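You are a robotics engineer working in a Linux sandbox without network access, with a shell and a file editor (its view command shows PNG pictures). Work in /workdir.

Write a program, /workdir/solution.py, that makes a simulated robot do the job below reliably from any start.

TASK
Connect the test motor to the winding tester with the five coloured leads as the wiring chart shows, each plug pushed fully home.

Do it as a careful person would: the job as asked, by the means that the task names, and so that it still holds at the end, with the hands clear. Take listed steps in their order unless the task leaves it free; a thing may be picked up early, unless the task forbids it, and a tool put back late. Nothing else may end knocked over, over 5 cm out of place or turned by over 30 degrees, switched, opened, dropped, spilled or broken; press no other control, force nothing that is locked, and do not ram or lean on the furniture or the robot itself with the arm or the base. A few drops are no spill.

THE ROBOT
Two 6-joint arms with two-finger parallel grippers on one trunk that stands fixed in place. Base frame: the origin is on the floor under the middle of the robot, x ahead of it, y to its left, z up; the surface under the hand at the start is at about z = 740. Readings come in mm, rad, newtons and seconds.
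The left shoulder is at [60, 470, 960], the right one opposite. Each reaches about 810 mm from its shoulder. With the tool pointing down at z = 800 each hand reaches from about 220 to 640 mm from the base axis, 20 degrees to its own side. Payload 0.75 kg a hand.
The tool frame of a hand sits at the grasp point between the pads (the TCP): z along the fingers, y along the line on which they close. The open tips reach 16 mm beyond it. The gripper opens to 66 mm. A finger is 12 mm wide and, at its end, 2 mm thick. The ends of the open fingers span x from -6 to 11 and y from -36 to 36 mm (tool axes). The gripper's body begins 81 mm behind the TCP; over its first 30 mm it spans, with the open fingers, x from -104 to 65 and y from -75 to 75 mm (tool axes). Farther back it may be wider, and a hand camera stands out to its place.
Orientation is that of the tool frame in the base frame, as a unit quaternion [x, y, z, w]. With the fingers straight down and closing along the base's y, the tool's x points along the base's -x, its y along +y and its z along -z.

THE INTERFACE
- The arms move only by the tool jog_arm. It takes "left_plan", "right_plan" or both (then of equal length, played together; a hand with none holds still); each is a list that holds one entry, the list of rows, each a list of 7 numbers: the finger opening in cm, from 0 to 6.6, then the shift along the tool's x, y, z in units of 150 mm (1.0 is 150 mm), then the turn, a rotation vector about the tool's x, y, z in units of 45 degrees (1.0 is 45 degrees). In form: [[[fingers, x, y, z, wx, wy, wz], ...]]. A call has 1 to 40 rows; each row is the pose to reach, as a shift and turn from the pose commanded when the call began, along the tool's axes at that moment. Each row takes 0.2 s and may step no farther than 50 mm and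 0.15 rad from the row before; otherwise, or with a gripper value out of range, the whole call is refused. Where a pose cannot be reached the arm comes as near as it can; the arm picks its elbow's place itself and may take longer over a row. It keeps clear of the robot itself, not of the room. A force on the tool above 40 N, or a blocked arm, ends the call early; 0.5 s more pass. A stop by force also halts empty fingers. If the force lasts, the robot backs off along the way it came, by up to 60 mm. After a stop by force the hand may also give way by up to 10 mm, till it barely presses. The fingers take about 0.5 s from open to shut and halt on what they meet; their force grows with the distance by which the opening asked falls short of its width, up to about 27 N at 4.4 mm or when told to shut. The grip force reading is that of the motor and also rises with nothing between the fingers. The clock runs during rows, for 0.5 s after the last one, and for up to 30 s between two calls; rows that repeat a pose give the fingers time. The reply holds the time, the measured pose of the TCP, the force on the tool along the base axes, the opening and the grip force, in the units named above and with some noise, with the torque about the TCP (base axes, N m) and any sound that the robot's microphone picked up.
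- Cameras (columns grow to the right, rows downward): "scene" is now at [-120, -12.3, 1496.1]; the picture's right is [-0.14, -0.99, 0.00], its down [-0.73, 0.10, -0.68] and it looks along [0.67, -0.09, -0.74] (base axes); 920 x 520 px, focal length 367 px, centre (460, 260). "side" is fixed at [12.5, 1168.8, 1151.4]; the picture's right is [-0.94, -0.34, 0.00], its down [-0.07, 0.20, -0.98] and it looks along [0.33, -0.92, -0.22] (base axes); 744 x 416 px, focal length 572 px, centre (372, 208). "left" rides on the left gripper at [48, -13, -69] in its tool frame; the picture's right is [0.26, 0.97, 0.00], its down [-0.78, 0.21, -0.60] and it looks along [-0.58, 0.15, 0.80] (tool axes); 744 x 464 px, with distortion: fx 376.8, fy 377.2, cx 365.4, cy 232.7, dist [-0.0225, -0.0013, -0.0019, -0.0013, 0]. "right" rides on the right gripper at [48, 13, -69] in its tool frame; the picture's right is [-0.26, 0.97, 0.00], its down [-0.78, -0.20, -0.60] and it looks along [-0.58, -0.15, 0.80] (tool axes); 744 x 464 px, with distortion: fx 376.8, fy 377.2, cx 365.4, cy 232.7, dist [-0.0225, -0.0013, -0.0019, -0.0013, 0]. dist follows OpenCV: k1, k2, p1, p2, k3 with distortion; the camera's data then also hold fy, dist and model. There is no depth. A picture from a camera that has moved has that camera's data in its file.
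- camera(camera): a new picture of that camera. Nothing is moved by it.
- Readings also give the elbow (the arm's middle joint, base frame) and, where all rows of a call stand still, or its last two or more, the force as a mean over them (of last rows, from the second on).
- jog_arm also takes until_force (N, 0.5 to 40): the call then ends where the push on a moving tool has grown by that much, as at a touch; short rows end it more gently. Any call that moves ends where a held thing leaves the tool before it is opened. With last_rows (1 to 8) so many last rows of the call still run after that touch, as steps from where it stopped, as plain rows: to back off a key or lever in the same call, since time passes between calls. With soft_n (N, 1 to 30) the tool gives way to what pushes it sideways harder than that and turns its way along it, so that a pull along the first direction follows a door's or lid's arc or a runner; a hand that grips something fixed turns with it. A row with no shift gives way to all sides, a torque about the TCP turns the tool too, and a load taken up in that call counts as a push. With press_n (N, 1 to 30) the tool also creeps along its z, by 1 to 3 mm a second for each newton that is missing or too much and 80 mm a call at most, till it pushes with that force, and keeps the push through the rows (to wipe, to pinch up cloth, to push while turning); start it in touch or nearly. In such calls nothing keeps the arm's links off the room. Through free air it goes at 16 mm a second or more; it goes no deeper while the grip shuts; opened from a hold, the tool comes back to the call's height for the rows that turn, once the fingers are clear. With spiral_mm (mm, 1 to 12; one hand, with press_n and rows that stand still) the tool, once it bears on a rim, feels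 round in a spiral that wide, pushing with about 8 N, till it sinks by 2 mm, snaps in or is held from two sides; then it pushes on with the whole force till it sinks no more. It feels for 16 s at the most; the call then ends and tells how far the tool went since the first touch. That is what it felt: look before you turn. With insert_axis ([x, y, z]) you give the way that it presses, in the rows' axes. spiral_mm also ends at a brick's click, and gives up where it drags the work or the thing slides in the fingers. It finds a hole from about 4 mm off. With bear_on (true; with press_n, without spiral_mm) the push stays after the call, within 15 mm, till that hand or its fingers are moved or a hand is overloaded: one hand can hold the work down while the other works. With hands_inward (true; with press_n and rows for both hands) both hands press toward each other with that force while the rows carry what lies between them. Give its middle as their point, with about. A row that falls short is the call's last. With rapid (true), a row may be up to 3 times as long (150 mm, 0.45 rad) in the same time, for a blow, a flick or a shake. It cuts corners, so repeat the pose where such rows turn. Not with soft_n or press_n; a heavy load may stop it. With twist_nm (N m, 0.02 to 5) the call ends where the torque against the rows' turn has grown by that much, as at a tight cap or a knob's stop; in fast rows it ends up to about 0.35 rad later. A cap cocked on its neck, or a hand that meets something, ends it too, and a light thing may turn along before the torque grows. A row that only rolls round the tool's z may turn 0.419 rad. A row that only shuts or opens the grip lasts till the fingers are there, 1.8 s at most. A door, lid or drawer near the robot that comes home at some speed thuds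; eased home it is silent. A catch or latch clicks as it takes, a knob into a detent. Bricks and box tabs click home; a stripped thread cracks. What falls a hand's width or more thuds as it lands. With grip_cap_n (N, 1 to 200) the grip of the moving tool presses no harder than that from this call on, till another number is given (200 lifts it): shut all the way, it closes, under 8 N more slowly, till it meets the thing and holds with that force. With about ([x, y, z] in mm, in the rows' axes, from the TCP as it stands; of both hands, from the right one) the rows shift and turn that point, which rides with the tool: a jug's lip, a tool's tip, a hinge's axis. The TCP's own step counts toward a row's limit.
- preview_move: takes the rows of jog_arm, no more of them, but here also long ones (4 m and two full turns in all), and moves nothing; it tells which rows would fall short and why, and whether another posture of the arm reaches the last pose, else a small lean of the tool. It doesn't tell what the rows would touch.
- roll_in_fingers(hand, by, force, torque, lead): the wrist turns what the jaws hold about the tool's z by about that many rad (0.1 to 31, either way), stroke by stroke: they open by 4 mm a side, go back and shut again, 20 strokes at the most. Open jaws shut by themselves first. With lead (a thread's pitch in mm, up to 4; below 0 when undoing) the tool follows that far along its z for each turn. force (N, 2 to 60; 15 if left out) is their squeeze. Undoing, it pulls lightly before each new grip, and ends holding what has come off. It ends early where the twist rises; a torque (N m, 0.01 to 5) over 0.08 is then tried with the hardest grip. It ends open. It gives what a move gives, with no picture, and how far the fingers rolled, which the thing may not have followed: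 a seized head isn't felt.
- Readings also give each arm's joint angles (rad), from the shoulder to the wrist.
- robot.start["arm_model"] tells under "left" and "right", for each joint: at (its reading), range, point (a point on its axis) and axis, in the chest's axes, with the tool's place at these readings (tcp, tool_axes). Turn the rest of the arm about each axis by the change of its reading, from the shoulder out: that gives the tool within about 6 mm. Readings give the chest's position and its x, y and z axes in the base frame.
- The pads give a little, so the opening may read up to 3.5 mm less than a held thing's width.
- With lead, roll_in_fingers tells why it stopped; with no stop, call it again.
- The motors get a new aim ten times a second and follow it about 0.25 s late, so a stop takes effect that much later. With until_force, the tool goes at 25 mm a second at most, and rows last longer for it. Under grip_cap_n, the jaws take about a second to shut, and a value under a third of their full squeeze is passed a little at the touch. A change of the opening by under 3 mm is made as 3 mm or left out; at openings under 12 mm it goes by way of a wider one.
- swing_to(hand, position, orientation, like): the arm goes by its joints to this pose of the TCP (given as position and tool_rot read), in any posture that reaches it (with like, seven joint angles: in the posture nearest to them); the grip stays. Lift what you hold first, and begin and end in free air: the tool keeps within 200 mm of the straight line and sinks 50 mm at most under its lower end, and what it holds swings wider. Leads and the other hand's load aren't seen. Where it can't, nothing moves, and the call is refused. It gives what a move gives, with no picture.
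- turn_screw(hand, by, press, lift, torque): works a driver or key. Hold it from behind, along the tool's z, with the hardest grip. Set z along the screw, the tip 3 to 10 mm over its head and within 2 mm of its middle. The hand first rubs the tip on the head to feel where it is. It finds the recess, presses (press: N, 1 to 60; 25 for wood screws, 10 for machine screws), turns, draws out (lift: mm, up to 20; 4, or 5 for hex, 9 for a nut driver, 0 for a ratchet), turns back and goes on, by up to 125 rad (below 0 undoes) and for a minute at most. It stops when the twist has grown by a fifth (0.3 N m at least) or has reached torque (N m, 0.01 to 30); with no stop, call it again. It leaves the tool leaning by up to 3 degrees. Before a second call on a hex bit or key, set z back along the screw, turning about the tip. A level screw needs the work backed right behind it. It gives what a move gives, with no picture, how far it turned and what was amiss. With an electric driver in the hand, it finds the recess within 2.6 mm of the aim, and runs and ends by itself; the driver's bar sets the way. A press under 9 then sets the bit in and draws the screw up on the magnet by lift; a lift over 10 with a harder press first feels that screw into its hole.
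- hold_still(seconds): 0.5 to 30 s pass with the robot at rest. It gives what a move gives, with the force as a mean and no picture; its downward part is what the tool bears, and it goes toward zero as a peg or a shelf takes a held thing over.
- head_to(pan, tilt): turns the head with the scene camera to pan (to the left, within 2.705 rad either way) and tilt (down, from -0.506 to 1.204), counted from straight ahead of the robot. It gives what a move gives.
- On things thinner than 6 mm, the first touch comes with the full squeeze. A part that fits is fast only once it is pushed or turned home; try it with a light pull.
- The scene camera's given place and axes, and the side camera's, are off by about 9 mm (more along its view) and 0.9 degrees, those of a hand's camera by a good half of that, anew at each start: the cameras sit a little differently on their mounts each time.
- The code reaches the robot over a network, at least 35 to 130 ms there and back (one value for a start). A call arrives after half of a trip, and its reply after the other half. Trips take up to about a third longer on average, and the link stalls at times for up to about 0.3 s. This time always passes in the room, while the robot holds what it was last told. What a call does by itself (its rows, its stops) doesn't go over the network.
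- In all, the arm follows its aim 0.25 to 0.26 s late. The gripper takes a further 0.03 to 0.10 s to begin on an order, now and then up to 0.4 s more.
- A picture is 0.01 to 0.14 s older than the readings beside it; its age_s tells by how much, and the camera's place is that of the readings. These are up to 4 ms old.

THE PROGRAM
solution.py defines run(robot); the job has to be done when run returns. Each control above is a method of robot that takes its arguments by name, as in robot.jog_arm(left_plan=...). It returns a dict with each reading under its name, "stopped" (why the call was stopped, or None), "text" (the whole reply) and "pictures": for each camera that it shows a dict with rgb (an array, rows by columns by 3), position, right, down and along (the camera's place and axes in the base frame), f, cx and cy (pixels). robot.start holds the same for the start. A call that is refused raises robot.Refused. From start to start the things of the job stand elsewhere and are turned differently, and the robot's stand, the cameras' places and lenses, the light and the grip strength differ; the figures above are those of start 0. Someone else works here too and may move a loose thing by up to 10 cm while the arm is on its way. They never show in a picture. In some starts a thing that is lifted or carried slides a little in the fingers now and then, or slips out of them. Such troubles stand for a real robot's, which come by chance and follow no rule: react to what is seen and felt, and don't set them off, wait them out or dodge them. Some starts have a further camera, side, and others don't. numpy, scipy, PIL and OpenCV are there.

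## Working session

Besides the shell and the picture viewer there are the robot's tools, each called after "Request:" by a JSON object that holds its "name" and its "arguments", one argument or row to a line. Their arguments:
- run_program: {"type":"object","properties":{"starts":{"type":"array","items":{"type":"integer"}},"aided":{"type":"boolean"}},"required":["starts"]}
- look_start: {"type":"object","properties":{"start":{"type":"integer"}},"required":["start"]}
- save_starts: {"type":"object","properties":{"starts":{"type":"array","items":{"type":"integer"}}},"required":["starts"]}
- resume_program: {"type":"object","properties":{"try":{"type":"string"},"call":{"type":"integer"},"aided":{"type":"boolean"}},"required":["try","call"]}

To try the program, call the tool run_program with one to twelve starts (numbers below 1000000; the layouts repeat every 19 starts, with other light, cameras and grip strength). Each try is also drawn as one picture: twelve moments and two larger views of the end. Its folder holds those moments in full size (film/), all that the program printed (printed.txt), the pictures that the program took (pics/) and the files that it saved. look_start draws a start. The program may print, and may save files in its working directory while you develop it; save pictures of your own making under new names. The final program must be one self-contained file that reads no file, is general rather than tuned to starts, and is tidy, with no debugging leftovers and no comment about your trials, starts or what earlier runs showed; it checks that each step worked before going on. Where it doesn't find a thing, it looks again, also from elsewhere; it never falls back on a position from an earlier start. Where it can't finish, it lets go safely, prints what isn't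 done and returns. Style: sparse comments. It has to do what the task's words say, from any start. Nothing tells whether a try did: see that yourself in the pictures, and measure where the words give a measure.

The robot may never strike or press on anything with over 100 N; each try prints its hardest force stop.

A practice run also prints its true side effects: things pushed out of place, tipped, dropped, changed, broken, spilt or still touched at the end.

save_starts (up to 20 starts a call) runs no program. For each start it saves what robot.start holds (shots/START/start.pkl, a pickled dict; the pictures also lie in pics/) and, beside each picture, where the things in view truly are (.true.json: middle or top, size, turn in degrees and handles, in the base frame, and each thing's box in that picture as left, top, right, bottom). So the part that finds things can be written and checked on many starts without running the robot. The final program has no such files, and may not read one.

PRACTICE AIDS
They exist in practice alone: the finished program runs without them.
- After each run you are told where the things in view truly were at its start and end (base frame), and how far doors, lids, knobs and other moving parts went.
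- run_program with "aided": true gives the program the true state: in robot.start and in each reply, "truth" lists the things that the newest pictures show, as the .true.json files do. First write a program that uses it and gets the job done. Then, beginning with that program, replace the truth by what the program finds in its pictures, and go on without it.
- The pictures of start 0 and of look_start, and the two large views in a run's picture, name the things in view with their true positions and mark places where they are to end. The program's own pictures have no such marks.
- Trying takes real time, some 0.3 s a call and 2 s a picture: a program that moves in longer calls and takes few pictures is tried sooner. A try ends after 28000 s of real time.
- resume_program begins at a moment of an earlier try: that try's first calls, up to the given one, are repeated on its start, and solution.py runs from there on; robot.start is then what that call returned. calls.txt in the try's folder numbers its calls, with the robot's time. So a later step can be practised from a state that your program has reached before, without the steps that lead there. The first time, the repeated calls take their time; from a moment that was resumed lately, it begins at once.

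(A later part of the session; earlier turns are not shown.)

```bash
cd /workdir; cat src/z_run.py; cat src/i_work.py
```

```text
# The wiring chart: each lead's socket on the tester and on the motor.
CHART = {"red": ("L1", "U"), "yellow": ("L2", "V"), "blue": ("L3", "W"), "black": ("T", "PTC"), "green": ("E", "PE")}
ATTEMPTS = 10


class Job:
    """One end of one lead."""

    def __init__(self, hand, colour, name):
        self.hand, self.panel, self.colour, self.name = hand, hand.panel, colour, name
        self.failures, self.insertion = 0, None
        self.needs_free, self.in_way = hand.needs_free(name), Counter()

    @property
    def done(self):
        return self.colour in self.panel.home

    def size_up(self):
        """See which other leads lie in the way of the plug."""
        ground = self.hand.inspect(self.colour)[1]
        self.in_way = Counter({ground.cover(): 2}) + Counter({ground.neighbour(): 1.5 * ground.crowded()})
        note(self.hand, "size", way=dict(self.in_way))  #dev

    def harm(self, later):
        """How much it hinders the work to do this job before another one on the same panel."""
        harm = 10 * (self.name in later.needs_free) + 4 * max(0, self.failures // 2 - later.failures // 2)
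        if later.colour in self.hand.lying:
            ahead, aside, _ = apply(inv(self.panel.pose @ self.panel.socket(self.name)), middle(self.hand.lying[later.colour]))
            harm += self.in_way[later.colour]
            harm += 1.5 * (ahead > -200 and abs(aside) < 45 or ahead > -130 and abs(aside) < 80) + 3.5 * (ahead > -130 and abs(aside) < 45)
        return harm

    def seen_home(self):
        """See whether the plug is home, from two places if need be."""
        hand, panel, insertion = self.hand, self.panel, self.insertion
        hand.arm.opening = 66.0
        panel.home.discard(self.colour)
        for name in (self.name, panel.kind["sockets"][1 if self.name == panel.kind["sockets"][2] else 2]):
            shot = hand.view_panel(name)
            out = hand.seating(shot, self.colour, self.name)
            if out is not None:
                insertion.out = out
            elif panel.vacant(shot, self.name):
                del panel.plugged[self.colour]
                raise Trouble(f"the {self.colour} plug is out of its socket")
            if insertion.out < (3.5 if insertion.snapped else 2.3):
                panel.home.add(self.colour)
                break
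        return self.done

    def check(self):
        if not self.seen_home():
            raise Trouble(f"the {self.colour} plug stands out by {self.insertion.out:.0f} mm")

    def attempt(self):
        if self.colour not in self.panel.plugged:
            if self.colour not in self.hand.lying:
                self.hand.tow(self.colour)
            self.hand.fetch(self.colour, 2.5 * (self.failures % 5))
            self.insertion = Insertion(self.hand, self.colour, self.name)
            self.insertion.insert()
        elif self.seen_home():
            return
        else:
            self.insertion.push_again()
        self.check()


def find_panel(robot, hand):
    """Spot a hand's panel with the head's camera, and make sure of it from close by."""
    panel = hand.panel
    for pan in (None, 0.0, 0.3, -0.3):
        if pan is not None:
            robot.head_to(pan=pan, tilt=0.8)
        scene = Shot(robot.camera(camera="scene")["pictures"]["scene"])
        pose, score = panel.search(scene, frame([540, hand.sign * 140, SOCKET_HEIGHT]), (130, 240, 0, 0.42), 1.5)
        note(hand, "scene", score=score, plug=pose)  #dev
        if score > 0.15:
            panel.pose = pose
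            try:
                hand.view_panel(panel.kind["sockets"][2])
            except Trouble as trouble:
                print(trouble)
            hand.park()
        if panel.known:
            return
    raise Trouble(f"the {panel.name} cannot be found")


def next_job(jobs):
    """The job to do now: the earliest in the list, half-done leads first, unless another order does less harm."""
    begun = {job.colour for job in jobs if job.done}
    left = sorted((job for job in jobs if not job.done and job.failures < ATTEMPTS),
                  key=lambda job: (job.failures // 2, job.colour not in begun))
    firsts = []
    for hand in {job.hand for job in left}:
        orders = permutations([job for job in left if job.hand is hand])
        firsts.append(min(orders, key=lambda order: sum(a.harm(b) for a, b in combinations(order, 2)))[0])
    return min(firsts, key=left.index, default=None)


def recover(robot, job):
    """Lay down what the hand holds and get it clear."""
    for tries in range(4):
        try:
            if tries > 1:
                job.hand.arm.grip(30.0)
            job.hand.put_back(job.colour)
            return job.hand.park(afresh=True)
        except (Trouble, robot.Refused) as trouble:
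            print(f"{job.name}: {trouble}")
    raise Trouble("an arm cannot get clear")


def carry_out(robot, job, step, park=True):
    note(job.hand, "job", colour=job.colour, name=job.name, needs=job.needs_free)  #dev
    if not job.panel.known:
        find_panel(robot, job.hand)
    try:
        step()
        if park:
            job.hand.park()
    except (Trouble, robot.Refused) as trouble:
        print(f"{job.name}: {trouble}")
        note(job.hand, "trouble", why=str(trouble))  #dev
        job.failures += 1
        recover(robot, job)


def prepare(robot, hands):
    """Find the boxes and the plugs; gives the jobs in the order that keeps the waiting plugs on the bench and uncovered."""
    for hand in hands:
        hand.arm.swing(hand.lookout(370, 400))
        hand.eye.look()
    for hand in hands:
        find_panel(robot, hand)
    for hand in hands:
        hand.survey(list(CHART))
        hand.park()
    jobs = [Job(hand, colour, name) for colour in CHART for hand, name in zip(hands, CHART[colour])]

    def place(hand, colour):
        return hand.lying[colour][:3, 3] if colour in hand.lying else np.array([380, hand.sign * 250, LYING])

    def rank(job):
        lead = np.mean([place(hand, job.colour)[0] for hand in hands])
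        if lead < 330:
            return lead, place(job.hand, job.colour)[0]
        other = next(hand for hand in hands if hand is not job.hand)
        drag = np.linalg.norm(apply(job.panel.pose @ job.panel.socket(job.name), [-100, 0, 0]) - place(other, job.colour))
        return -lead if lead > 400 else lead, drag

    return sorted(jobs, key=rank)


def work(robot, hands, jobs):
    sized_up = set()
    while job := next_job(jobs):
        if job not in sized_up and job.colour not in job.panel.plugged:
            sized_up.add(job)
            carry_out(robot, job, job.size_up)
            continue
        sized_up.clear()
        carry_out(robot, job, job.attempt)
        mate = next(other for other in jobs if other.colour == job.colour and other is not job)
        if job.done and mate.colour not in mate.panel.plugged:
            sized_up.add(mate)
            carry_out(robot, mate, mate.size_up)
        if next_job(jobs) is None:
            for hand in hands:
                for job in jobs:
                    if job.hand is hand and job.done:
                        carry_out(robot, job, job.check, park=False)
                hand.park()


def run(robot):
    robot = Tap(robot)  #dev
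    panels = [Panel(TESTER), Panel(MOTOR)]
    hands = [Hand(robot, side, panel, panels) for side, panel in zip(("left", "right"), panels)]
    robot.hands = hands  #dev
    try:
        jobs = prepare(robot, hands)
        jobs = pick(jobs)  #dev
        work(robot, hands, jobs)
    except (Trouble, robot.Refused) as trouble:
        print(f"Giving up: {trouble}")
    missing = [f"{colour} to {panel.name} {name}" for colour, names in CHART.items()
               for panel, name in zip(panels, names) if colour not in panel.home]
    print("Not done: " + ", ".join(missing) if missing else "All ten plugs are home.")
LOOKOUTS = [(370, 400, 90), (370, 270, 90), (430, 330, 60), (330, 130, 60), (400, 40, 30), (300, 330, 110)]


class Trouble(Exception):
    """A step did not work."""


class Hand:
    """One arm with its camera: it takes the plugs on its side to its panel."""

    def __init__(self, robot, side, panel, panels):
        self.arm = Arm(robot, side)
        self.eye = Eye(self.arm)
        self.sign, self.panel, self.panels = self.arm.sign, panel, panels
        self.lying, self.mistaken = {}, []
        self.held = self.taken_from = None

    def solids(self, length=70):
        return [solid for panel in self.panels if panel.pose is not None for solid in panel.solids(length=length)]

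    def screens(self, colour):
        """What might be taken for a loose plug of that colour: the boxes, and the lead's other plug if that is in."""
        return [solid for panel in self.panels if panel.pose is not None
                for solid in panel.solids([name for other, name in panel.plugged.items() if other == colour])]

    def go(self, *poses, **options):
        if not self.arm.move(*poses, **options):
            raise Trouble("the arm was stopped")

    def travel(self, *choices):
        """Go to the first of these poses that is within reach."""
        q = next((q for q in (posture(self.arm.kin, pose) for pose in choices) if q is not None), None)
        if q is None:
            raise Trouble("a place is out of reach")
        if not self.arm.follow([q]):
            raise Trouble("the arm was stopped")

    def lookout(self, x, y, yaw=90, z=1070):
        return frame([x, self.sign * y, z], attitude(self.sign * np.radians(yaw), LEAN))

    def park(self, afresh=False):
        self.arm.opening = 66.0
        self.travel(self.lookout(370, 400))
        if afresh:
            self.arm.swing(self.lookout(370, 400))

    def rise(self):
        self.go(up(max(0, 880 - self.arm.pose[2, 3])) @ self.arm.pose, pace=25)

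    def survey(self, wanted):
        """Look over the bench from one place after another, till these plugs have been seen."""
        scores = {}
        self.arm.opening = 66.0
        for count, (x, y, yaw) in enumerate(LOOKOUTS):
            self.travel(*(self.lookout(x, y, yaw - less) for less in (0, 20, 40)))
            shot = self.eye.look()
            for colour in wanted:
                ruled_out = [(pose, (-50, -12, -8), (5, 12, 8)) for name, pose in self.mistaken if name == colour]
                mask = veil(shot, self.screens(colour) + ruled_out)
                score, pose = spot_plug(shot, colour, frame([398, self.sign * (y + 30), LYING]), 230, mask)
                note(self, "survey", colour=colour, score=score, plug=pose)  #dev
                if score > scores.get(colour, 0.5):
                    scores[colour], self.lying[colour] = score, pose
            if count and all(scores.get(colour, 0) > 0.7 for colour in wanted):
                break

    def sight(self, colour, plug, close):
        """Find a lying plug where it was, or, unless close by, anywhere around; gives the picture, or None."""
        shot = self.eye.look()
        score, pose = spot_plug(shot, colour, plug, 30 if close else 130, veil(shot, self.screens(colour)), 24 if close else 180)
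        fits = [fit_lying(shot, colour, start) for start in [pose] * (score > 0.35) + [plug] * close]
        fit = max((f for f in fits if tinted(shot, colour, f.pose) > 0.45), key=lambda f: f.count, default=None)
        note(self, "sight", colour=colour, score=score, plug=plug, fit=fit)  #dev
        if fit is None or fit.share < 0.3:
            self.lying.pop(colour, None)
            return None
        self.lying[colour] = on_bench(shot, fit.pose)
        return shot

    def inspect(self, colour):
        """Hover over a plug and see how it lies. A spot that does not bear a close look is left out of the next survey."""
        for _ in range(5):
            if colour not in self.lying:
                self.survey([colour])
            if colour not in self.lying:
                if not self.mistaken:
                    break
                self.mistaken = []
                continue
            plug = self.lying.pop(colour)
            self.mistaken = self.mistaken[-2:] + [(colour, plug)]
            yaw = np.clip(self.sign * heading(plug) if abs(wrap(heading(plug) - self.sign)) < 1.6 else 1.2, 0.3, 1.9)
            self.arm.opening = 66.0
            self.travel(*(yawed([*middle(plug)[:2], LYING + 125], self.sign * (yaw + change)) @ frame([-28, 0, 0], attitude(0, LEAN))
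                          for change in (0, -0.25, 0.25, -0.5, 0.5, -0.8, -1.2, -1.6)))
            shot = self.sight(colour, plug, close=False)
            if shot is not None:
                self.mistaken.pop()
                if np.linalg.norm(middle(self.lying[colour]) - middle(plug)) < 25:
                    return self.lying[colour], Ground(shot, colour, self.lying[colour])
        self.mistaken = []
        raise Trouble(f"the {colour} plug cannot be found")

    def can_take(self, plug, grasp, margin, length=70):
        points = apply(plug, grasp.points)
        return (clearance(points, self.solids(length) + [TRUNK]) > margin
                and all(posture(self.arm.kin, grasp.at(plug, z)) is not None for z in (0, 110)))

    def can_follow(self, first, *poses):
        """Whether the wrist gets from pose to pose by the short way round."""
        q = posture(self.arm.kin, first)
        for pose in poses:
            q, miss = self.arm.kin.solve(pose, q)
            if miss > 0.5:
                return False
        return True

    def plan_take(self, plug, ground, caution):
        """The firm grasp, rolled a little if that makes room, or None."""
        opening, offset = ground.straddle()
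        grasps = [Grasp(opening, offset)] + [Grasp(min(opening, 24), offset / 2, roll=roll) for roll in (0.12, -0.12)]
        return next((grasp for grasp in grasps if self.can_take(plug, grasp, 10 + caution)), None)

    def plan_shift(self, plug, ground, crowded, caution):
        """Another grasp, high enough to pass over cables if crowded, and a place from which the plug can then be taken firmly."""
        opening, offset = ground.straddle()

        def grasp_for(yaw, roll, lean, back=0):
            return Grasp(min(opening, 22 if roll else 24), offset * (roll == 0), np.radians(lean), np.radians(roll), yaw,
                         (4.5 if crowded else 0.5) * (roll == 0), back)

        rolls, leans = (0, 14, -14, 27, -27, 34, -34), (8, 0, -12, 20, 32)
        usual = [grasp_for(yaw, roll, lean) for yaw in (0, np.pi) for roll in rolls[:5] for lean in leans[:5 if yaw else 3]]
        awkward = [grasp_for(yaw, roll, lean, back) for roll in rolls for back in (0, 9) for yaw in (0, np.pi) for lean in leans]
        places = ground.places(self.sign)
        for grasps, margin, room, length in ((usual, 12, 25, 70), (usual, 12, 12, 70), (usual, 4, 12, 70),
                                             (awkward, 10, 12, BODY + RELIEF), (awkward, 3, 12, BODY + RELIEF)):
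            grasps = [grasp for grasp in grasps if self.can_take(plug, grasp, margin + caution, length)]
< truncated lines 329-333 >
...                 if self.can_take(place, grasp, margin) and self.can_follow(grasp.at(plug), grasp.at(place), *onward):
                        return grasp, place
        return None, None

    def lower(self, plug, grasp, heights=(6.0, 2.0, -0.3, -0.8)):
        """Sink till the fingertips are at the bench; False where the tool stays off the grasp."""
        for height in heights:
            self.go(grasp.at(plug, height), pace=10, free=height > 3)
            miss = apply(inv(plug), self.arm.pose[:3, 3]) - grasp.pose[:3, 3]
            note(self, "down", miss=miss)  #dev
            if miss[2] < heights[-1] + 1.6 or self.arm.force[2] > 7 + max(height, 0):
                break
        if self.arm.force[2] > 9:
            self.go(grasp.at(plug, miss[2] + 0.5), pace=10, free=False)
        return miss[2] < 8.5 and abs(miss[1]) < 5

    def take(self, colour, grasp):
        self.arm.opening = 50.0
        self.travel(grasp.at(self.lying[colour], 110))
        for height, opening in ((36, 50.0), (18, 36.0)):
            self.arm.opening = opening
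            self.go(grasp.at(self.lying[colour], height))
            if self.sight(colour, self.lying[colour], close=True) is None:
                raise Trouble(f"the {colour} plug is not where it was")
            if clearance(apply(self.lying[colour], grasp.points), self.solids(BODY + RELIEF)) <= 0:
                raise Trouble(f"the {colour} plug lies too close to a box")
        self.arm.grip(grasp.opening)
        if not self.lower(self.lying[colour], grasp):
            raise Trouble(f"something kept the fingers from the {colour} plug")
        self.pinch(colour, grasp)

    def pinch(self, colour, grasp):
        """Shut the fingers on a plug and lift it."""
        arm, plug = self.arm, self.lying[colour]
        self.taken_from = up((arm.pose - grasp.at(plug))[2, 3]) @ plug, grasp
        arm.grip(0.0)
        self.held = inv(arm.pose) @ plug
        self.held[1, 3] -= apply(self.held, [-16, 0, 0])[1]
        self.go(grasp.at(plug, 25), pace=12)
        if not self.feel(colour, self.eye.look()) or arm.gap > 15.6:
            raise Trouble(f"the {colour} plug sits badly in the fingers")

    def feel(self, colour, shot, slipped=True):
        """Check that the plug is still in the fingers, and see how it sits there."""
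        if self.arm.gap < 9:
            note(self, "lost", colour=colour)  #dev
            self.lying.pop(colour, None)
            raise Trouble(f"the {colour} plug is not in the fingers")
        guess = inv(self.eye.mount) @ self.held
        fit = fit_held(shot, colour, guess, slipped)
        if fit.share < 0.6 and not slipped:
            fit = max(fit, fit_held(shot, colour, guess, True), key=lambda f: f.share)
        note(self, "feel", colour=colour, fit=fit, guess=guess)  #dev
        if fit.share > 0.3:
            self.held = self.eye.mount @ fit.pose
        return fit.share > 0.3

    def check_grip(self, colour, leeway=1.5):
        plug = FIRM.pose @ self.held
        if not -6 < plug[0, 3] < 8 * leeway or abs(plug[2, 0]) > 0.2 or apply(plug, [-16, 0, 0])[2] < -3.5 * leeway:
            raise Trouble(f"the {colour} plug is not held well enough")

    def lay(self, colour, place, opening):
        """Set the held plug down there and loosen the fingers."""
        origin, grasp = self.taken_from
        place = up((origin - place)[2, 3]) @ place
        self.go(grasp.at(place, 25))
        self.lower(place, grasp)
        self.lying[colour] = level(self.arm.pose @ (inv(grasp.pose) if self.held is None else self.held))
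        self.arm.grip(opening)
        self.held = None

    def regrip(self, colour, grasp):
        """Lean over to the firm grasp with the plug loosely between the fingers, so that its lead cannot swing it back."""
        caged = Grasp(self.arm.opening)
        plug = self.lying[colour] = up((self.arm.pose @ inv(grasp.pose) - self.lying[colour])[2, 3] - 1) @ self.lying[colour]
        start = self.arm.pose
        change = untwist(inv(start) @ caged.at(plug, 2))
        for share in (0.33, 0.67, 1):
            self.go(start @ twist(share * change), pace=10, free=False)
        if self.sight(colour, plug, close=True) is None:
            return False
        crept = apply(inv(plug), middle(self.lying[colour])) + [BODY / 2, 0, 0]
        note(self, "crept", crept=crept, yaw=float(wrap(heading(self.lying[colour]) - heading(plug))))  #dev
        self.lying[colour] = plug @ frame(crept)
        if np.linalg.norm(crept[:2]) > 14 or not self.lower(self.lying[colour], caged, (1.5, -0.3, -0.8)):
            return False
        self.pinch(colour, caged)
        return True

    def put_back(self, colour):
        """Lay whatever the fingers hold where it came from, and lift the hand."""
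        if self.arm.opening == 0 and self.arm.gap > 6:
            plug, grasp = self.taken_from
            if np.linalg.norm(self.arm.pose[:3, 3] - grasp.at(plug, 25)[:3, 3]) > 40:
                self.rise()
                self.travel(grasp.at(plug, 120), grasp.at(plug, 100))
            self.lay(colour, plug, grasp.opening)
        self.held = None
        self.arm.grip(max(self.arm.opening, 24))
        self.rise()

    def pull_from(self, colour, spot):
        """The pull on a spot of cable that takes its plug from the boxes, or from the bench's edge, into the open."""
        along = min(295 - spot[0, 3], 0) if self.lying.get(colour, spot)[0, 3] > 320 else max(410 - spot[0, 3], 0)
        return np.array([along, -self.sign * max(0.3 * abs(along), 100 - abs(along)), 0])

    def find_stretch(self, colour):
        """Where to nip a lead: near its plug or, if that is not to be seen, near where the lead could hide it."""
        plug = self.lying.get(colour, frame([430, self.panel.pose[1, 3], LYING]))
        fixed = [solid for panel in self.panels if colour in panel.plugged for solid in panel.plugs([panel.plugged[colour]])]
        self.arm.opening = 66.0
        for x, inward, yaw in ((min(plug[0, 3] - 60, 430), 20, 80), (330, 20, 50), (380, 150, 60)):
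            self.travel(*(self.lookout(x, max(self.sign * plug[1, 3] - inward, 20), yaw - less) for less in (0, 20, 40, 60)))
            spots = Ground(self.eye.look(), colour, plug).stretches(200 + inward)
            if colour not in self.lying:
                spots.sort(key=lambda spot: min(clearance(spot[None, :3, 3], self.panel.solids()), 4 * (spot[0, 3] - 240)))
            for spot in spots:
                for way in (spot, spot @ frame(PINCH) @ turn([0, 0, np.pi]) @ frame(-PINCH)):
                    if (clearance(way[None, :3, 3], fixed) > 90 and self.can_take(way, NIP, 12)
                            and self.can_follow(NIP.at(way), NIP.at(frame(self.pull_from(colour, way)) @ way))):
                        return way
        return None

    def tow(self, colour):
        """Draw a plug that is hidden or boxed in out into the open by its cable; False if there is nowhere to nip it."""
        spot = self.find_stretch(colour)
        note(self, "tow", colour=colour, plug=spot)  #dev
        if spot is None:
            return False
        self.arm.opening = 50.0
        self.travel(NIP.at(spot, 110))
        for height in (60, 24):
            self.go(NIP.at(spot, height))
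            spot = next((pose for pose in Ground(self.eye.look(), colour, spot).stretches(36) if self.can_take(pose, NIP, 4)), None)
            note(self, "tow", colour=colour, plug=spot)  #dev
            if spot is None:
                raise Trouble(f"the {colour} cable cannot be reached")
        self.arm.grip(NIP.opening)
        self.lower(spot, NIP, np.arange(9, -10, -3))
        spot = up((self.arm.pose - NIP.at(spot))[2, 3]) @ spot
        pull, self.taken_from = self.pull_from(colour, spot), (spot, NIP)
        self.lying.pop(colour, None)
        self.arm.grip(0.0)
        for share in np.linspace(0, 1, 6):
            self.go(NIP.at(frame(share * pull) @ spot, 22), pace=12)
            note(self, "down", miss=[share, self.arm.gap])  #dev
            if np.linalg.norm(self.arm.force) > 14:
                break
        self.arm.grip(24.0)
        self.rise()
        return True

    def hoist(self, colour):
        """Lift the held plug, well clear of the bench's edge; False if another lead's cable comes up with it."""
        start, before = self.taken_from[0], colour_maps(self.eye.look())
        inward = frame([max(0, 350 - start[0, 3]), 0, 0]) @ start
        start = inward if self.can_take(inward, FIRM, 6) else start
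        self.go(FIRM.at(start, 45), FIRM.at(start @ frame([-25, 0, 0]), 135))
        shot, plug = self.eye.look(), self.arm.pose @ self.held
        behind = veil(shot, [(plug, (-58, -12, -8), (-30, 12, 0))]) & ~veil(shot, [(plug, (-38, -9, -6), (0, 9, 8))])
        caught = [cv2.erode(np.uint8(colour_maps(shot)[name] > 0.5), np.ones((9, 9))) & behind
                  & cv2.dilate(np.uint8(before[name] > 0.5), np.ones((25, 25))) for name in TINTS if name != colour]
        note(self, "hoist", caught=int(np.sum(caught)))  #dev
        return np.sum(caught) < 40

    def shift(self, colour, grasp, place):
        """Carry a plug to a better place; True if it could be taken firmly there at once."""
        note(self, "shift", plug=self.lying[colour], place=place, grasp=grasp.pose)  #dev
        self.take(colour, grasp)
        self.lay(colour, place, 19.0)
        return grasp.pose[0, 0] > 0 and self.regrip(colour, grasp)

    def fetch(self, colour, caution):
        """Take a plug firmly and lift it; one that lies awkwardly is first carried or towed to a better place."""
        shifted, tangled, tows = False, False, 0
        for _ in range(8):
            plug, ground = self.inspect(colour)
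            crowded = tangled or ground.crowded()
            grasp = self.plan_take(plug, ground, caution) if shifted or not crowded else None
            note(self, "ground", room=ground.room(), covered=ground.covered(), crowded=crowded)  #dev
            grasp, place = (grasp, None) if grasp else self.plan_shift(plug, ground, crowded, caution)
            if grasp is None or ground.covered() and tows < 2:
                if not self.tow(colour) and grasp is None:
                    break
                tows += 1
                continue
            if place is None:
                self.take(colour, grasp)
            shifted, tangled = True, False
            if place is None or self.shift(colour, grasp, place):
                self.check_grip(colour, min(1 + caution / 10, 1.4))
                if self.hoist(colour):
                    return
                shifted, tangled = False, True
            self.put_back(colour)
        raise Trouble(f"the {colour} plug could not be got clear")

    def aimed(self, socket, roll, tip, rise=0.0):
        """The tool pose that holds the plug on a socket's axis with its tip that deep."""
        held = FIRM.pose @ (inv(FIRM.pose) if self.held is None else self.held)
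        x = held[:3, 0]
        y = unit(np.cross([0, 0, 1], x))
        return socket @ turn([roll, 0, 0]) @ frame([tip - PIN, 0, rise]) @ inv(frame(held[:3, 3], np.c_[x, y, np.cross(x, y)])) @ FIRM.pose

    def choose_roll(self, name):
        """The roll about a socket's axis that suits the arm best."""
        socket, options = self.panel.pose @ self.panel.socket(name), []
        for roll in self.sign * np.radians(np.arange(-45, 31, 5)):
            pose = self.aimed(socket, roll, PIN)
            q = posture(self.arm.kin, pose)
            if q is not None and posture(self.arm.kin, self.aimed(socket, roll, -35, 120)) is not None:
                near = clearance(apply(pose, hull(24)), self.panel.plugs(names=set(self.panel.plugged.values()) - {name}))
                options.append(((roll / 0.5) ** 2 + 7 * max(0, 0.5 - q[4]) + 14 * max(0, q[1] - 1.05) + max(0, 3 - near), roll))
        if not options:
            raise Trouble(f"socket {name} is out of reach")
        return min(options)[1]

    def needs_free(self, name):
        """The sockets whose plugs would be in the fingers' way at this one."""
        points = apply(self.aimed(self.panel.pose @ self.panel.socket(name), self.choose_roll(name), PIN), hull(24))
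        return {other for other in self.panel.kind["sockets"] if other != name and clearance(points, self.panel.plugs(names=[other])) < 3}

    def look_down(self, name, reach):
        """Find the panel within reach (mm) of its known place, from above a socket; gives the picture and the fit."""
        panel = self.panel
        socket = panel.pose @ panel.socket(name)
        above = self.aimed(socket, self.choose_roll(name), -35, 120)

        def off_row(pose):
            return abs(unit(apply(inv(pose @ self.eye.mount), socket[:3, 3]))[1] + 0.36)

        self.travel(*sorted((above @ turn([0, tilt, 0]) for tilt in np.arange(0, 0.33, 0.04)), key=off_row))
        shot = self.eye.look()
        pose, _ = panel.search(shot, panel.pose, (reach, reach, 10, 0.12), 3, self.in_hand())
        fit = panel.track(shot, pose, 7, self.in_hand())
        note(self, "view", fit=fit, panel=panel.pose)  #dev
        return shot, fit

    def view_panel(self, name):
        """A picture of the panel from above a socket. A panel that has moved is first found anew from its middle."""
        panel, centre = self.panel, self.panel.kind["sockets"][2]
        for at, reach in ((name, 60), (centre, 60), (centre, 60), (name, 18)):
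            shot, fit = self.look_down(at, reach)
            found = fit.share > 0.45 and fit.count > 100
            stayed = np.linalg.norm((shot.pose @ fit.pose - panel.pose)[:2, 3]) < (15 if reach > 18 else 22)
            if found and (stayed or at == centre):
                panel.pose = shot.pose @ fit.pose
                if stayed and at == name and fit.share > 0.55:
                    panel.known = True
                    return shot
            elif at == centre:
                break
        panel.known = False
        raise Trouble(f"the {panel.name} is not where it was")

    def seating(self, shot, colour, name):
        """How far a plug stands out of its socket (mm), or None where it is not there."""
        model, guess = plug_edges(colour), inv(shot.pose) @ self.panel.pose @ self.panel.socket(name)
        start = nudge(shot, model, guess @ frame([-7, 0, 0]), lattice((10, 41), (1, 3), None, (0.26, 2)), 1.5, shot.fingers)
        fit = Fit(shot, model, start, [2, 1, 0.7, 0.3, 0.02, 0.02], (3, 2.5), shot.fingers)
        out = self.panel.kind["seat"] - (inv(guess) @ fit.pose)[0, 3]
        note(self, "check", colour=colour, fit=fit, out=out, tint=tinted(shot, colour, fit.pose))  #dev
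        return out if fit.share > 0.3 and tinted(shot, colour, fit.pose) > 0.4 else None

    def in_hand(self):
        if self.held is None:
            return []
        plug = self.arm.pose @ self.held
        return [(plug, (-BODY, -8, -8), (0.5, 8, 8)), (plug, (0, -2.6, -2.6), (PIN + 0.5, 2.6, 2.6))]
```

```bash
cd /workdir; ls runs | tail -15; cat dev/ins.sh; cat dev/show.py; cat dev/z1.py; sh dev/ins.sh 037_start79 55 100
```

```text
035_start86
035_start91
036_start91
037_start105
037_start110
037_start129
037_start76
037_start78
037_start79
037_start83
037_start87
037_start88
037_start91
037_start92
037_start93
awk -v lo=$2 -v hi=$3 '$1>=lo && $1<=hi' /workdir/runs/$1/notes.txt | cut -c1-110 | awk '/ feel /{f=$0; next} / press /{p=$5" lag "$7" "substr($0,index($0,"[")); next} / aim /{print $1, $4, substr($0,index($0,"["),index($0,"]")-index($0,"[")+1), "| F", p, "|", substr(f, index(f,"[")); p=""; next} / down | sight /{next} {print}'
"""python dev/show.py RUN cols scale n n n ..."""
from lib import *
run,cols,scale=sys.argv[1],int(sys.argv[2]),float(sys.argv[3]); ims=[]; lab=[]
for n in sys.argv[4:]:
    r=run
    if ':' in n: r,n=n.split(':'); run=r
    L=pickle.load(open(f'/workdir/runs/{r}/log.pkl','rb'))[1]; n=min((e[1] for e in L if e[0]=='camera'),key=lambda k:abs(k-int(n))); lab.append(str(n))
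    sh,N=shot_at(r,int(n)); ims.append(cv2.resize(overlay(sh,N),None,fx=scale,fy=scale,interpolation=cv2.INTER_AREA if scale<1 else cv2.INTER_CUBIC))
montage(ims,cols,'/workdir/view/a.png',lab)
from lib import *
ims=[];lab=[]
for a in sys.argv[1:]:
    if ':' in a: run,a=a.split(':')
    n=int(a); sh,N=shot_at(run,n); A=N['aim']; Pn=Panel(TESTER if A['side']=='left' else MOTOR)
    S=A['panel']@Pn.socket(A['name']); P=A['pose']@A['held']; c=sh.see(S[:3,3]); s=5; w,h=76,90
    x=int(c[0]-w/2); y=int(max(0,c[1]-25)); im=cv2.resize(bgr(sh,.6)[y:y+h,x:x+w],None,fx=s,fy=s,interpolation=cv2.INTER_CUBIC)
    def dots(p,col):
        for q in sh.see(p): cv2.circle(im,tuple(np.round(((q-(x,y)+.5)*s-.5)*16).astype(int)),16,col,-1,cv2.LINE_AA,4)
    dots(apply(S,ring(2.5,16)),(0,0,255)); dots(apply(S,ring(Pn.kind['disc'],30)),(0,0,255)); dots(apply(P,[(k,0,0) for k in range(0,19,2)]),(0,255,0))
    ims.append(im); lab.append('%d %s'%(n,np.round(A['tip'],1)))
montage(ims,4,'/workdir/view/a.png',lab)
60 l hoist 0
62 l view 0.81/220 panel [521. 229. 772.] -6
64 1.00/67 [-22.5 -12.5  39.9] | F  | [ 7.5 -0.7  0.2] [27.  1. -2.] gap 12.6
66 1.00/37 [-16.5  -2.6  -1.9] | F  | [ 1.6 -0.5  0.2] [30.  5. -3.] gap 12.6
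66 l bias [0. 0. 0.]
68 1.00/91 [-6.6 -2.4  0.7] | F  | [ 1.4 -0.5  1.2] [30.  5. -3.] gap 12.6
70 1.00/99 [-4.1 -1.5 -0.9] | F  | [ 1.4 -0.5  1.3] [31.  5. -3.] gap 12.6
72 1.00/119 [-0.7 -0.2  0.9] | F  | [ 1.5 -0.5  1.4] [32.  5. -3.] gap 12.6
74 1.00/123 [ 1.2 -0.2  0.4] | F 0.00 lag 10.76 [-3.  2.  2.] | [ 1.3 -0.6  1.7] [30.  5. -3.] gap 12.6
76 1.00/124 [ 2.4 -0.9  0. ] | F 0.00 lag 11.58 [-2.  2.  3.] | [ 1.2 -0.5  1.7] [30.  5. -3.] gap 12.6
78 0.99/131 [ 3.6 -0.8 -0.7] | F 0.00 lag 11.99 [-2.  2.  1.] | [ 1.2 -0.5  1.7] [30.  5. -3.] gap 12.6
80 0.99/148 [ 9.7  2.4 -2.6] | F 3.00 lag 16.28 [-1.  0.  1.] | [ 0.9 -0.4  2.6] [30.  6. -3.] gap 12.6
82 0.99/154 [11.6  2.6 -4. ] | F 5.00 lag 20.61 [-8.  2.  3.] | [ 0.4 -0.3  2.7] [31.  6. -3.] gap 12.6
84 0.98/164 [13.6  2.8 -4.4] | F 7.00 lag 23.66 [-10.   2.   4.] | [-0.5 -0.4  2.7] [30.  6. -3.] gap 12.6
86 0.96/164 [15.8  3.2 -4.1] | F 9.00 lag 25.97 [-11.   2.   3.] | [-1.3 -0.4  2.8] [33.  6. -4.] gap 12.6
88 0.95/156 [17.4  1.8 -4.8] | F 11.00 lag 31.50 [-11.   2.   1.] | [-1.9 -0.6  2.8] [35.  6. -4.] gap 12.6
90 0.94/146 [22.5  0.8 -5.9] | F 13.00 lag 35.30 [-14.   2.   3.] | [ 1.8 -1.4  2.6] [15.  5. -3.] gap 12.6
92 0.94/146 [22.2  0.8 -6.6] | F 13.00 lag 36.60 [-13.   1.   2.] | [ 1.1 -1.4  2.6] [15.  5. -3.] gap 12.6
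97 l view 0.84/264 panel [520. 230. 770.] -6
97 l check black 0.36/44 out -0.82 tint 0.78
98 r job black PTC set()
```

```bash
cd /workdir; cat src/g_panel.py src/f_plug.py src/e_hand.py
```

```text
# A panel's frame lies in its middle socket, x into the box and z up. Sockets are named from left to right.
SOCKET_HEIGHT, PITCH = 781.0, 40.0
TESTER = {"name": "tester", "sockets": ("L1", "L2", "L3", "T", "E"), "disc": 10.55, "seat": 1.5, "face": (118.9, -40.3, 33.85),
          "steps": np.array([(0.2, 1, 1), (0, 0.15, 1), (1, 0.7, 0.2), (1, 1, 1), (1, 0.35, 0.8)]), "bench": (-1, -0.3, -0.7),
          "solids": [((0, -120, -60), (170, 120, 35)), ((95, -120, 0), (170, 120, 84))]}
MOTOR = {"name": "motor", "sockets": ("V", "U", "PE", "W", "PTC"), "disc": 10.7, "seat": -0.4, "face": (108.4, -40.0, 33.6),
         "steps": -np.ones((5, 3)), "bench": (0.6, 1, 0.7),
         "solids": [((0, -110, -60), (50, 110, 35)), ((45, -125, -60), (180, 115, 100))]}
SOCKET_Y = PITCH * np.arange(2.0, -3, -1)


def ring(radius, count):
    angles = (np.arange(count) + 0.5) * 2 * np.pi / count
    return radius * np.c_[np.zeros(count), np.cos(angles), np.sin(angles)]


def panel_edges(kind):
    """Edge rows of a panel: the rims of its discs, and the outline of its box."""
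    rows = []
    for y, want in zip(SOCKET_Y, kind["steps"]):
        rim = ring(kind["disc"], 40)
        rows.append(np.c_[rim + [0, y, 0], unit(np.cross([1, 0, 0], rim)), np.tile([*want, 1.0], (len(rim), 1))])
    half, low, top = kind["face"]
    sides = [[(0, half, low + 6), (0, half, top - 3)], [(3, half, top), (35, half, top)],
             [(35, -half, top), (3, -half, top)], [(0, -half, top - 3), (0, -half, low + 6)]]
    for ends, want, weight in (([[(0, 8 - half, low), (0, half - 8, low)]], kind["bench"], 0.4), (sides, kind["bench"], 0.5),
                               ([[(0, half - 8, top), (0, 8 - half, top)]], (0, 0, 0), 0.1)):
        points, tangents = outline(ends, 4)
        rows.append(np.c_[points, tangents, np.tile([*want, weight], (len(points), 1))])
    return np.vstack(rows)


def veil(shot, solids):
    """Mask of the fingers and of these boxes, each a pose with its lowest and highest corner."""
    mask = shot.fingers.copy()
    for pose, low, high in solids:
        seen = apply(inv(shot.pose) @ pose, np.stack(np.meshgrid(*zip(low, high)), -1).reshape(-1, 3))
        if seen[:, 2].min() > 10:
            cv2.fillConvexPoly(mask, cv2.convexHull(np.round(shot.project(seen)).astype(np.int32)), 255)
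    return mask


class Panel:
    """A box with five sockets. plugged maps colours to sockets; home holds the colours that were seen fully in."""

    def __init__(self, kind):
        self.kind, self.name, self.rows = kind, kind["name"], panel_edges(kind)
        self.pose, self.known, self.plugged, self.home = None, False, {}, set()

    def socket(self, name):
        return frame([0, SOCKET_Y[self.kind["sockets"].index(name)], 0])

    def plugs(self, names=None, length=70):
        """Boxes round the plugs in these sockets, with their cables as far as that length from the panel."""
        return [(self.pose @ self.socket(name), low, high) for name in (self.plugged.values() if names is None else names)
                for low, high in (((-BODY, -8, -8), (0, 8, 8)), ((-length, -4, -8), (-BODY, 4, 4)))]

    def solids(self, names=None, length=70):
        return [(self.pose, low, high) for low, high in self.kind["solids"]] + self.plugs(names, length)

    def edges(self, eye):
        """The panel's edges that show from eye; from afar, the box's sides and the seated plugs count too."""
        half, afar = self.kind["face"][0], eye[2] > 175
        rows = self.rows[(np.abs(self.rows[:, 1]) < half - 1) | afar & (np.sign(self.rows[:, 1]) * eye[1] < half - 8)]
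        seated = []
        for colour, name in self.plugged.items():
            centre = self.socket(name)[:3, 3] + [self.kind["seat"], 0, 0]
            start, ray = rows[:, :3] - centre, eye - rows[:, :3]
            nearest = start + ray * np.maximum(-(start * ray)[:, 1:].sum(1) / (ray[:, 1:] ** 2).sum(1), 0)[:, None]
            rows = rows[(np.linalg.norm(nearest[:, 1:], axis=1) > RADIUS + 1.5) | (nearest[:, 0] < -70)]
            if afar and colour in self.home:
                points, tangents, want, weight = plug_edges(colour)(eye - centre)
                seated.append(np.c_[points + centre, tangents, want, weight * 0.5][want.any(1) & (points[:, 0] < -3)][::3])
        rows = np.vstack([rows, *seated])
        return rows[:, :3], rows[:, 3:6], rows[:, 6:9], rows[:, 9]

    def track(self, shot, pose, slack, hidden=()):
        """Fit the panel near a pose that may be off by slack (mm)."""
        mask, guess = veil(shot, hidden), inv(shot.pose) @ pose
        start = guess
        for size in (slack, 1.5):
            angle = min(0.008 * size, 0.04)
            offsets = lattice((size, 13), (size, 9), (size * (size > 4), 3), (angle, 3), None, (angle, 5))
            start = nudge(shot, self.edges, start, offsets, 2.5, mask)
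        return Fit(shot, self.edges, guess, np.repeat([slack, 0.006 * slack], 3), (4, 3, 3), mask, start)

    def search(self, shot, pose, reach, across, hidden=()):
        """The best match to the panel within reach (x, y, z, yaw) of a pose, and its score."""
        mask, view = veil(shot, hidden), inv(shot.pose) @ pose
        offsets = lattice(*((size, 1 + int(2 * size / step)) for size, step in zip(reach, (3, 4, 10))))
        found, score = max((match(shot, self.edges, view @ turn([0, 0, yaw]), offsets, across, mask)
                            for yaw in np.linspace(-reach[3], reach[3], 1 + int(50 * reach[3]))), key=lambda result: result[1])
        return shot.pose @ found, score

    def vacant(self, shot, name):
        """Whether the lower rim of a socket shows, which a plug would hide."""
        rim = ring(self.kind["disc"], 40)[27:33]
        uv, normal = edge_normals(shot, inv(shot.pose) @ self.pose @ self.socket(name), rim, unit(np.cross([1, 0, 0], rim)))
        want = np.tile(self.kind["steps"][self.kind["sockets"].index(name)], (len(rim), 1))
        offset, strength = find_edges(shot, uv, normal, 3, want)
        return ((np.abs(offset) < 1.5) & (strength > 0.25)).sum() >= 5
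# A plug's frame lies in the front face of its six-sided body, x along the pin.
PIN, BODY, RELIEF, RADIUS = 18.0, 36.0, 11.0, 8.0
TABLE, LYING = 740.0, 746.9
# Each colour against the bench's green: log red/green and log blue/green.
TINTS = {"red": (1.3, 0.1), "yellow": (0.45, -1.1), "blue": (-0.2, 0.8), "green": (-0.6, -0.4), "black": None}
STEPS = {"red": (-0.8, 0.45, 0.35), "yellow": (-0.5, -0.2, 0.8), "blue": (0.45, 0.45, -0.75),
         "green": (0.7, -0.6, 0.4), "black": (-0.1, 0.95, 0.15)}


def middle(plug):
    return apply(plug, [-BODY / 2, 0, 0])


def colour_maps(shot):
    """How much each pixel looks like each lead's colour, or like anything else but the bench, from 0 to 1."""
    if not hasattr(shot, "maps"):
        logs = np.log(shot.image + 5)
        tint = logs[..., ::2] - logs[..., 1:2]
        bench = (tint[..., 0] < -0.07) & (tint[..., 0] > -0.45) & (np.abs(tint[..., 1] + 0.12) < 0.2) & (shot.fingers == 0)
        bench &= logs[..., 1] > np.log(60)
        tint -= np.median(tint[bench], axis=0) if bench.sum() > 2000 else np.array([-0.2, -0.12], np.float32)
        level = np.median(logs[..., 1][bench]) if bench.sum() > 2000 else np.log(125)
        small = cv2.resize(np.where(shot.fingers, np.float32(level), logs[..., 1]), None, fx=0.125, fy=0.125, interpolation=cv2.INTER_AREA)
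        around = np.minimum(cv2.morphologyEx(small, cv2.MORPH_CLOSE, np.ones((17, 17))), level + 0.2)
        shade = cv2.resize(around, (shot.width, shot.height)) - logs[..., 1]
        shot.maps = {"other": np.clip((np.linalg.norm(cv2.blur(tint, (3, 3)), axis=2) - 0.14) / 0.06, 0, 1)}
        for name, way in TINTS.items():
            if way is None:
                grey = np.clip(1.6 - np.linalg.norm(tint - [0.2, 0.14], axis=2) / 0.15, 0, 1)
                value = np.clip((shade - 0.35) / 0.3, 0, 1) * grey
            else:
                along, across = np.moveaxis(tint @ (np.array([way, (way[1], -way[0])]).T / np.dot(way, way)), 2, 0)
                value = np.clip((along - 1.2 * np.abs(across) - 0.2) / 0.25, 0, 1)
            shot.maps[name] = (value * (shot.fingers == 0)).astype(np.float32)
    return shot.maps


def patch(us, vs):
    return np.array([(u, v, 0.0) for u in us for v in vs])


SHAPE = [(patch(np.linspace(-33, -3, 7), (-5.5, -2, 2, 5.5)), 0.8), (patch((-39, -42, -45), (0,)), 0.1),
         (patch((-49, -53), (0,)), 0.1), (patch(np.linspace(-33, -3, 7), (-11, 11)), -0.6),
         (patch((3, 6), (-6, -3, 3, 6)), -0.3), (patch((-41, -46), (-8, 8)), -0.3)]


def spot_plug(shot, colour, near, reach, hidden, swing=180):
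    """The best match to a plug on the bench within reach (mm) and swing (degrees) of a pose: score and pose."""
    seen, centre, size = colour_maps(shot)[colour] * (hidden == 0), middle(near)[:2], reach + 36
    grid = np.mgrid[-size:size:1.5, -size:size:1.5].transpose(1, 2, 0) + centre
    uv = shot.see(np.dstack([grid, np.full(grid.shape[:2], LYING)]))
    ground = lookup(seen, uv) * shot.inside(uv, 0)
    nearest = 258 if colour == "black" else 195  # the gap in front of the bench looks black, too
    thick = cv2.blur(ground, (7, 7)) * (np.abs(grid - centre).max(2) < reach) * (grid[..., 0] > nearest)
    places = np.argwhere((thick > 0.6) & (thick >= cv2.dilate(thick, np.ones((3, 3))) - 0.15))
    if len(places) == 0:
        return 0.0, None
    places = places[np.argsort(-cv2.blur(ground, (13, 13))[tuple(places.T)], kind="stable")]
    places = places[::1 + len(places) // 1500]
    points = np.vstack([p for p, _ in SHAPE]) + [BODY / 2, 0, 0]
    weights = np.concatenate([np.full(len(p), w / len(p)) for p, w in SHAPE])
    best = 0.0, None
    for yaw in heading(near) + np.radians(np.arange(-swing, swing + 1, 6)):
        score = lookup(ground, (places[:, None] + apply(turn([0, 0, yaw]), points)[:, :2] / 1.5)[..., ::-1]) @ weights
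        if score.max() > best[0]:
            best = float(score.max()), yawed([*grid[tuple(places[score.argmax()])], LYING - 2], yaw) @ frame([BODY / 2, 0, 0])
    return best


def plug_edges(colour):
    """The edge model of a plug of that colour."""
    angles = np.radians(np.arange(0, 360, 60))
    corners = RADIUS * np.c_[np.zeros(6), np.cos(angles), np.sin(angles)]
    faces = unit(corners + np.roll(corners, -1, 0))
    x = np.array([1.0, 0, 0])

    def model(eye):
        facing = faces @ eye > RADIUS * 0.87
        side = unit(np.cross(x, eye))
        parts = []

        def add(a, b, outward, want, weight, clear=0.0):
            points, tangents = outline([(a, b)], 1.3)
            tangents *= np.sign(np.cross(tangents, points - eye) @ outward)[:, None]
            keep = np.abs(points @ side) >= clear
            parts.append(np.c_[points, tangents, np.tile([*want, weight], (len(points), 1))][keep])

        for k in range(6):
            a, b = corners[k], corners[(k + 1) % 6]
            if facing[k] != facing[k - 1]:
                add(a - 1.5 * x, a - (BODY - 1.5) * x, a, STEPS[colour], 1.0)
            elif facing[k] and abs(a @ side) < 6:
                add(a - 1.5 * x, a - (BODY - 1.5) * x, side, (0, 0, 0), 0.7)
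            for end, way, clear in ((0.0, 1, 2.8), (-BODY, -1, 5.5)):
                if facing[k] != (way * (eye[0] - end) > 0):
                    add(0.9 * a + 0.1 * b + end * x, 0.1 * a + 0.9 * b + end * x, way * x, STEPS[colour], 2.0, clear)
        for s in (side, -side):
            add(1.8 * s + 2 * x, 1.8 * s + (PIN - 4) * x, s, (0, 0, 0), 0.1)
            add(4.1 * s - (BODY + 3) * x, 3.1 * s - (BODY + RELIEF - 1) * x, s, STEPS[colour], 0.4)
        add((PIN + 0.4) * x - 0.7 * side, (PIN + 0.4) * x + 0.7 * side, x, (0, 0, 0), 4.0)
        rows = np.vstack(parts)
        return rows[:, :3], rows[:, 3:6], rows[:, 6:9], rows[:, 9]

    return model


def fit_lying(shot, colour, pose):
    """Refine the pose of a plug that was spotted on the bench."""
    model, guess = plug_edges(colour), inv(shot.pose) @ pose
    start = nudge(shot, model, guess, lattice((12, 21), (5, 13), (6, 5), None, None, (0.12, 7)), 2, shot.fingers)
    return Fit(shot, model, guess, [5, 5, 4, 0.08, 0.08, 0.1], (4, 3, 2.5), shot.fingers, start)


def on_bench(shot, pose):
    """A plug's pose in the camera as a level one, slid along the line of sight to a height that it can have."""
    plug = level(shot.pose @ pose)
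    centre = middle(plug)
    ray = centre - shot.pose[:3, 3]
    return frame(ray / ray[2] * (np.clip(centre[2], LYING - 9, LYING + 5) - centre[2])) @ plug


def tinted(shot, colour, pose):
    """How far the body of a plug at this pose in the camera shows its colour."""
    uv = shot.project(apply(pose, SHAPE[0][0] * [1, 0.8, 1]))
    seen = shot.inside(uv) & (lookup(shot.fingers, uv) == 0)
    return float(lookup(colour_maps(shot)[colour], uv)[seen].sum() / max(seen.sum(), 8))


def fit_held(shot, colour, guess, slipped):
    """Fit a plug in the fingers near a pose in the camera, from which it may have crept or even slipped."""
    model, start = plug_edges(colour), guess
    if slipped:
        start = nudge(shot, model, start, lattice((12, 17), (1.5, 3), (4.5, 3), (0.52, 3), (0.24, 5), (0.05, 3)), 3, shot.fingers)
    start = nudge(shot, model, start, lattice((2, 9), (1, 5), None, None, None, (0.03, 3)), 2, shot.fingers)
    spread, reaches = ([6, 1.5, 3, 0.15, 0.09, 0.04], (7, 4, 3, 2.5)) if slipped else ([2, 1.5, 0.5, 0.15, 0.02, 0.04], (3, 2.5, 2.5))
    fits = [Fit(shot, model, guess @ turn([roll, 0, 0]), spread, reaches, shot.fingers, start @ turn([roll, 0, 0]))
            for roll in (0, -0.35, 0.35)]
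    return max(fits, key=lambda fit: fit.share + 0.05 * (fit is fits[0]))
# One finger in tool axes, y counted from half the opening: the edges of its end, and hulls of its blade and shoulder.
FINGER_EDGES = [[(5, 1.8, 16), (10, 12.3, -8)], [(-4.8, 0, 16), (5, 0, 16)], [(-13, 2.1, -8), (-4.8, 0, 16)]]
FINGER_HULLS = [
    [(5, 0, 16), (5, 1.8, 16), (-4.8, 0, 16), (-4.8, 1.8, 16), (15.2, 5.8, -37), (15.8, 24.5, -37), (-30, 7, -56), (-30, 30, -56)],
    [(x, y, z) for x, z in ((15, -37), (21, -41), (26, -47), (27.5, -55), (24, -66), (0, -66)) for y in (6.5, 26)],
]


class Eye:
    """A hand's camera, placed on the hand by where it sees the fingertips."""

    def __init__(self, arm):
        self.arm = arm
        self.mount, self.share = None, 0.0

    def look(self):
        return self.adopt(self.arm.robot.camera(camera=self.arm.side)["pictures"][self.arm.side])

    def adopt(self, picture):
        shot = Shot(picture)
        if self.share < 0.97 and self.arm.gap > 24:
            self.calibrate(shot)
        shot.pose = self.arm.pose @ self.mount
        self.mask_fingers(shot)
        return shot

    def finger_points(self, points):
        points = np.asarray(points, float) + [0, self.arm.gap / 2, 0]
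        return points, points * [1, -1, 1]

    def calibrate(self, shot):
        near, far = self.finger_points(FINGER_EDGES)
        points, tangents = outline(np.vstack([near, far[:, ::-1]]), 1.5)

        def model(eye):
            return points, tangents, np.ones((len(points), 3)), np.ones(len(points))

        given = inv(shot.pose) @ self.arm.pose
        start = nudge(shot, model, given, lattice((22, 21), (16, 15), (22, 21)), 9)
        start = nudge(shot, model, start, lattice((5, 15), (3, 9), (6, 17)), 3)
        fit = Fit(shot, model, given, [8, 8, 8, 0.008, 0.008, 0.008], (6, 4, 3), start=start)
        if fit.share >= self.share:
            self.mount, self.share = inv(fit.pose), fit.share

    def mask_fingers(self, shot):
        for hull in FINGER_HULLS:
            for points in self.finger_points(hull):
                seen = apply(inv(self.mount), points)
                uv = seen[:, :2] / np.maximum(seen[:, 2:], 3) * shot.focal + shot.centre
                cv2.fillConvexPoly(shot.fingers, cv2.convexHull(np.round(uv).astype(np.int32)), 255)
        shot.fingers = cv2.dilate(shot.fingers, np.ones((7, 7), np.uint8))
```

```bash
cd /workdir/dev; python z1.py 037_start79:66 70 72 76 78 80 84 92; cp ../view/a.png ../view/b.png; python show.py 037_start79 2 1 72 92 97 698
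```

```text
(no output)
```

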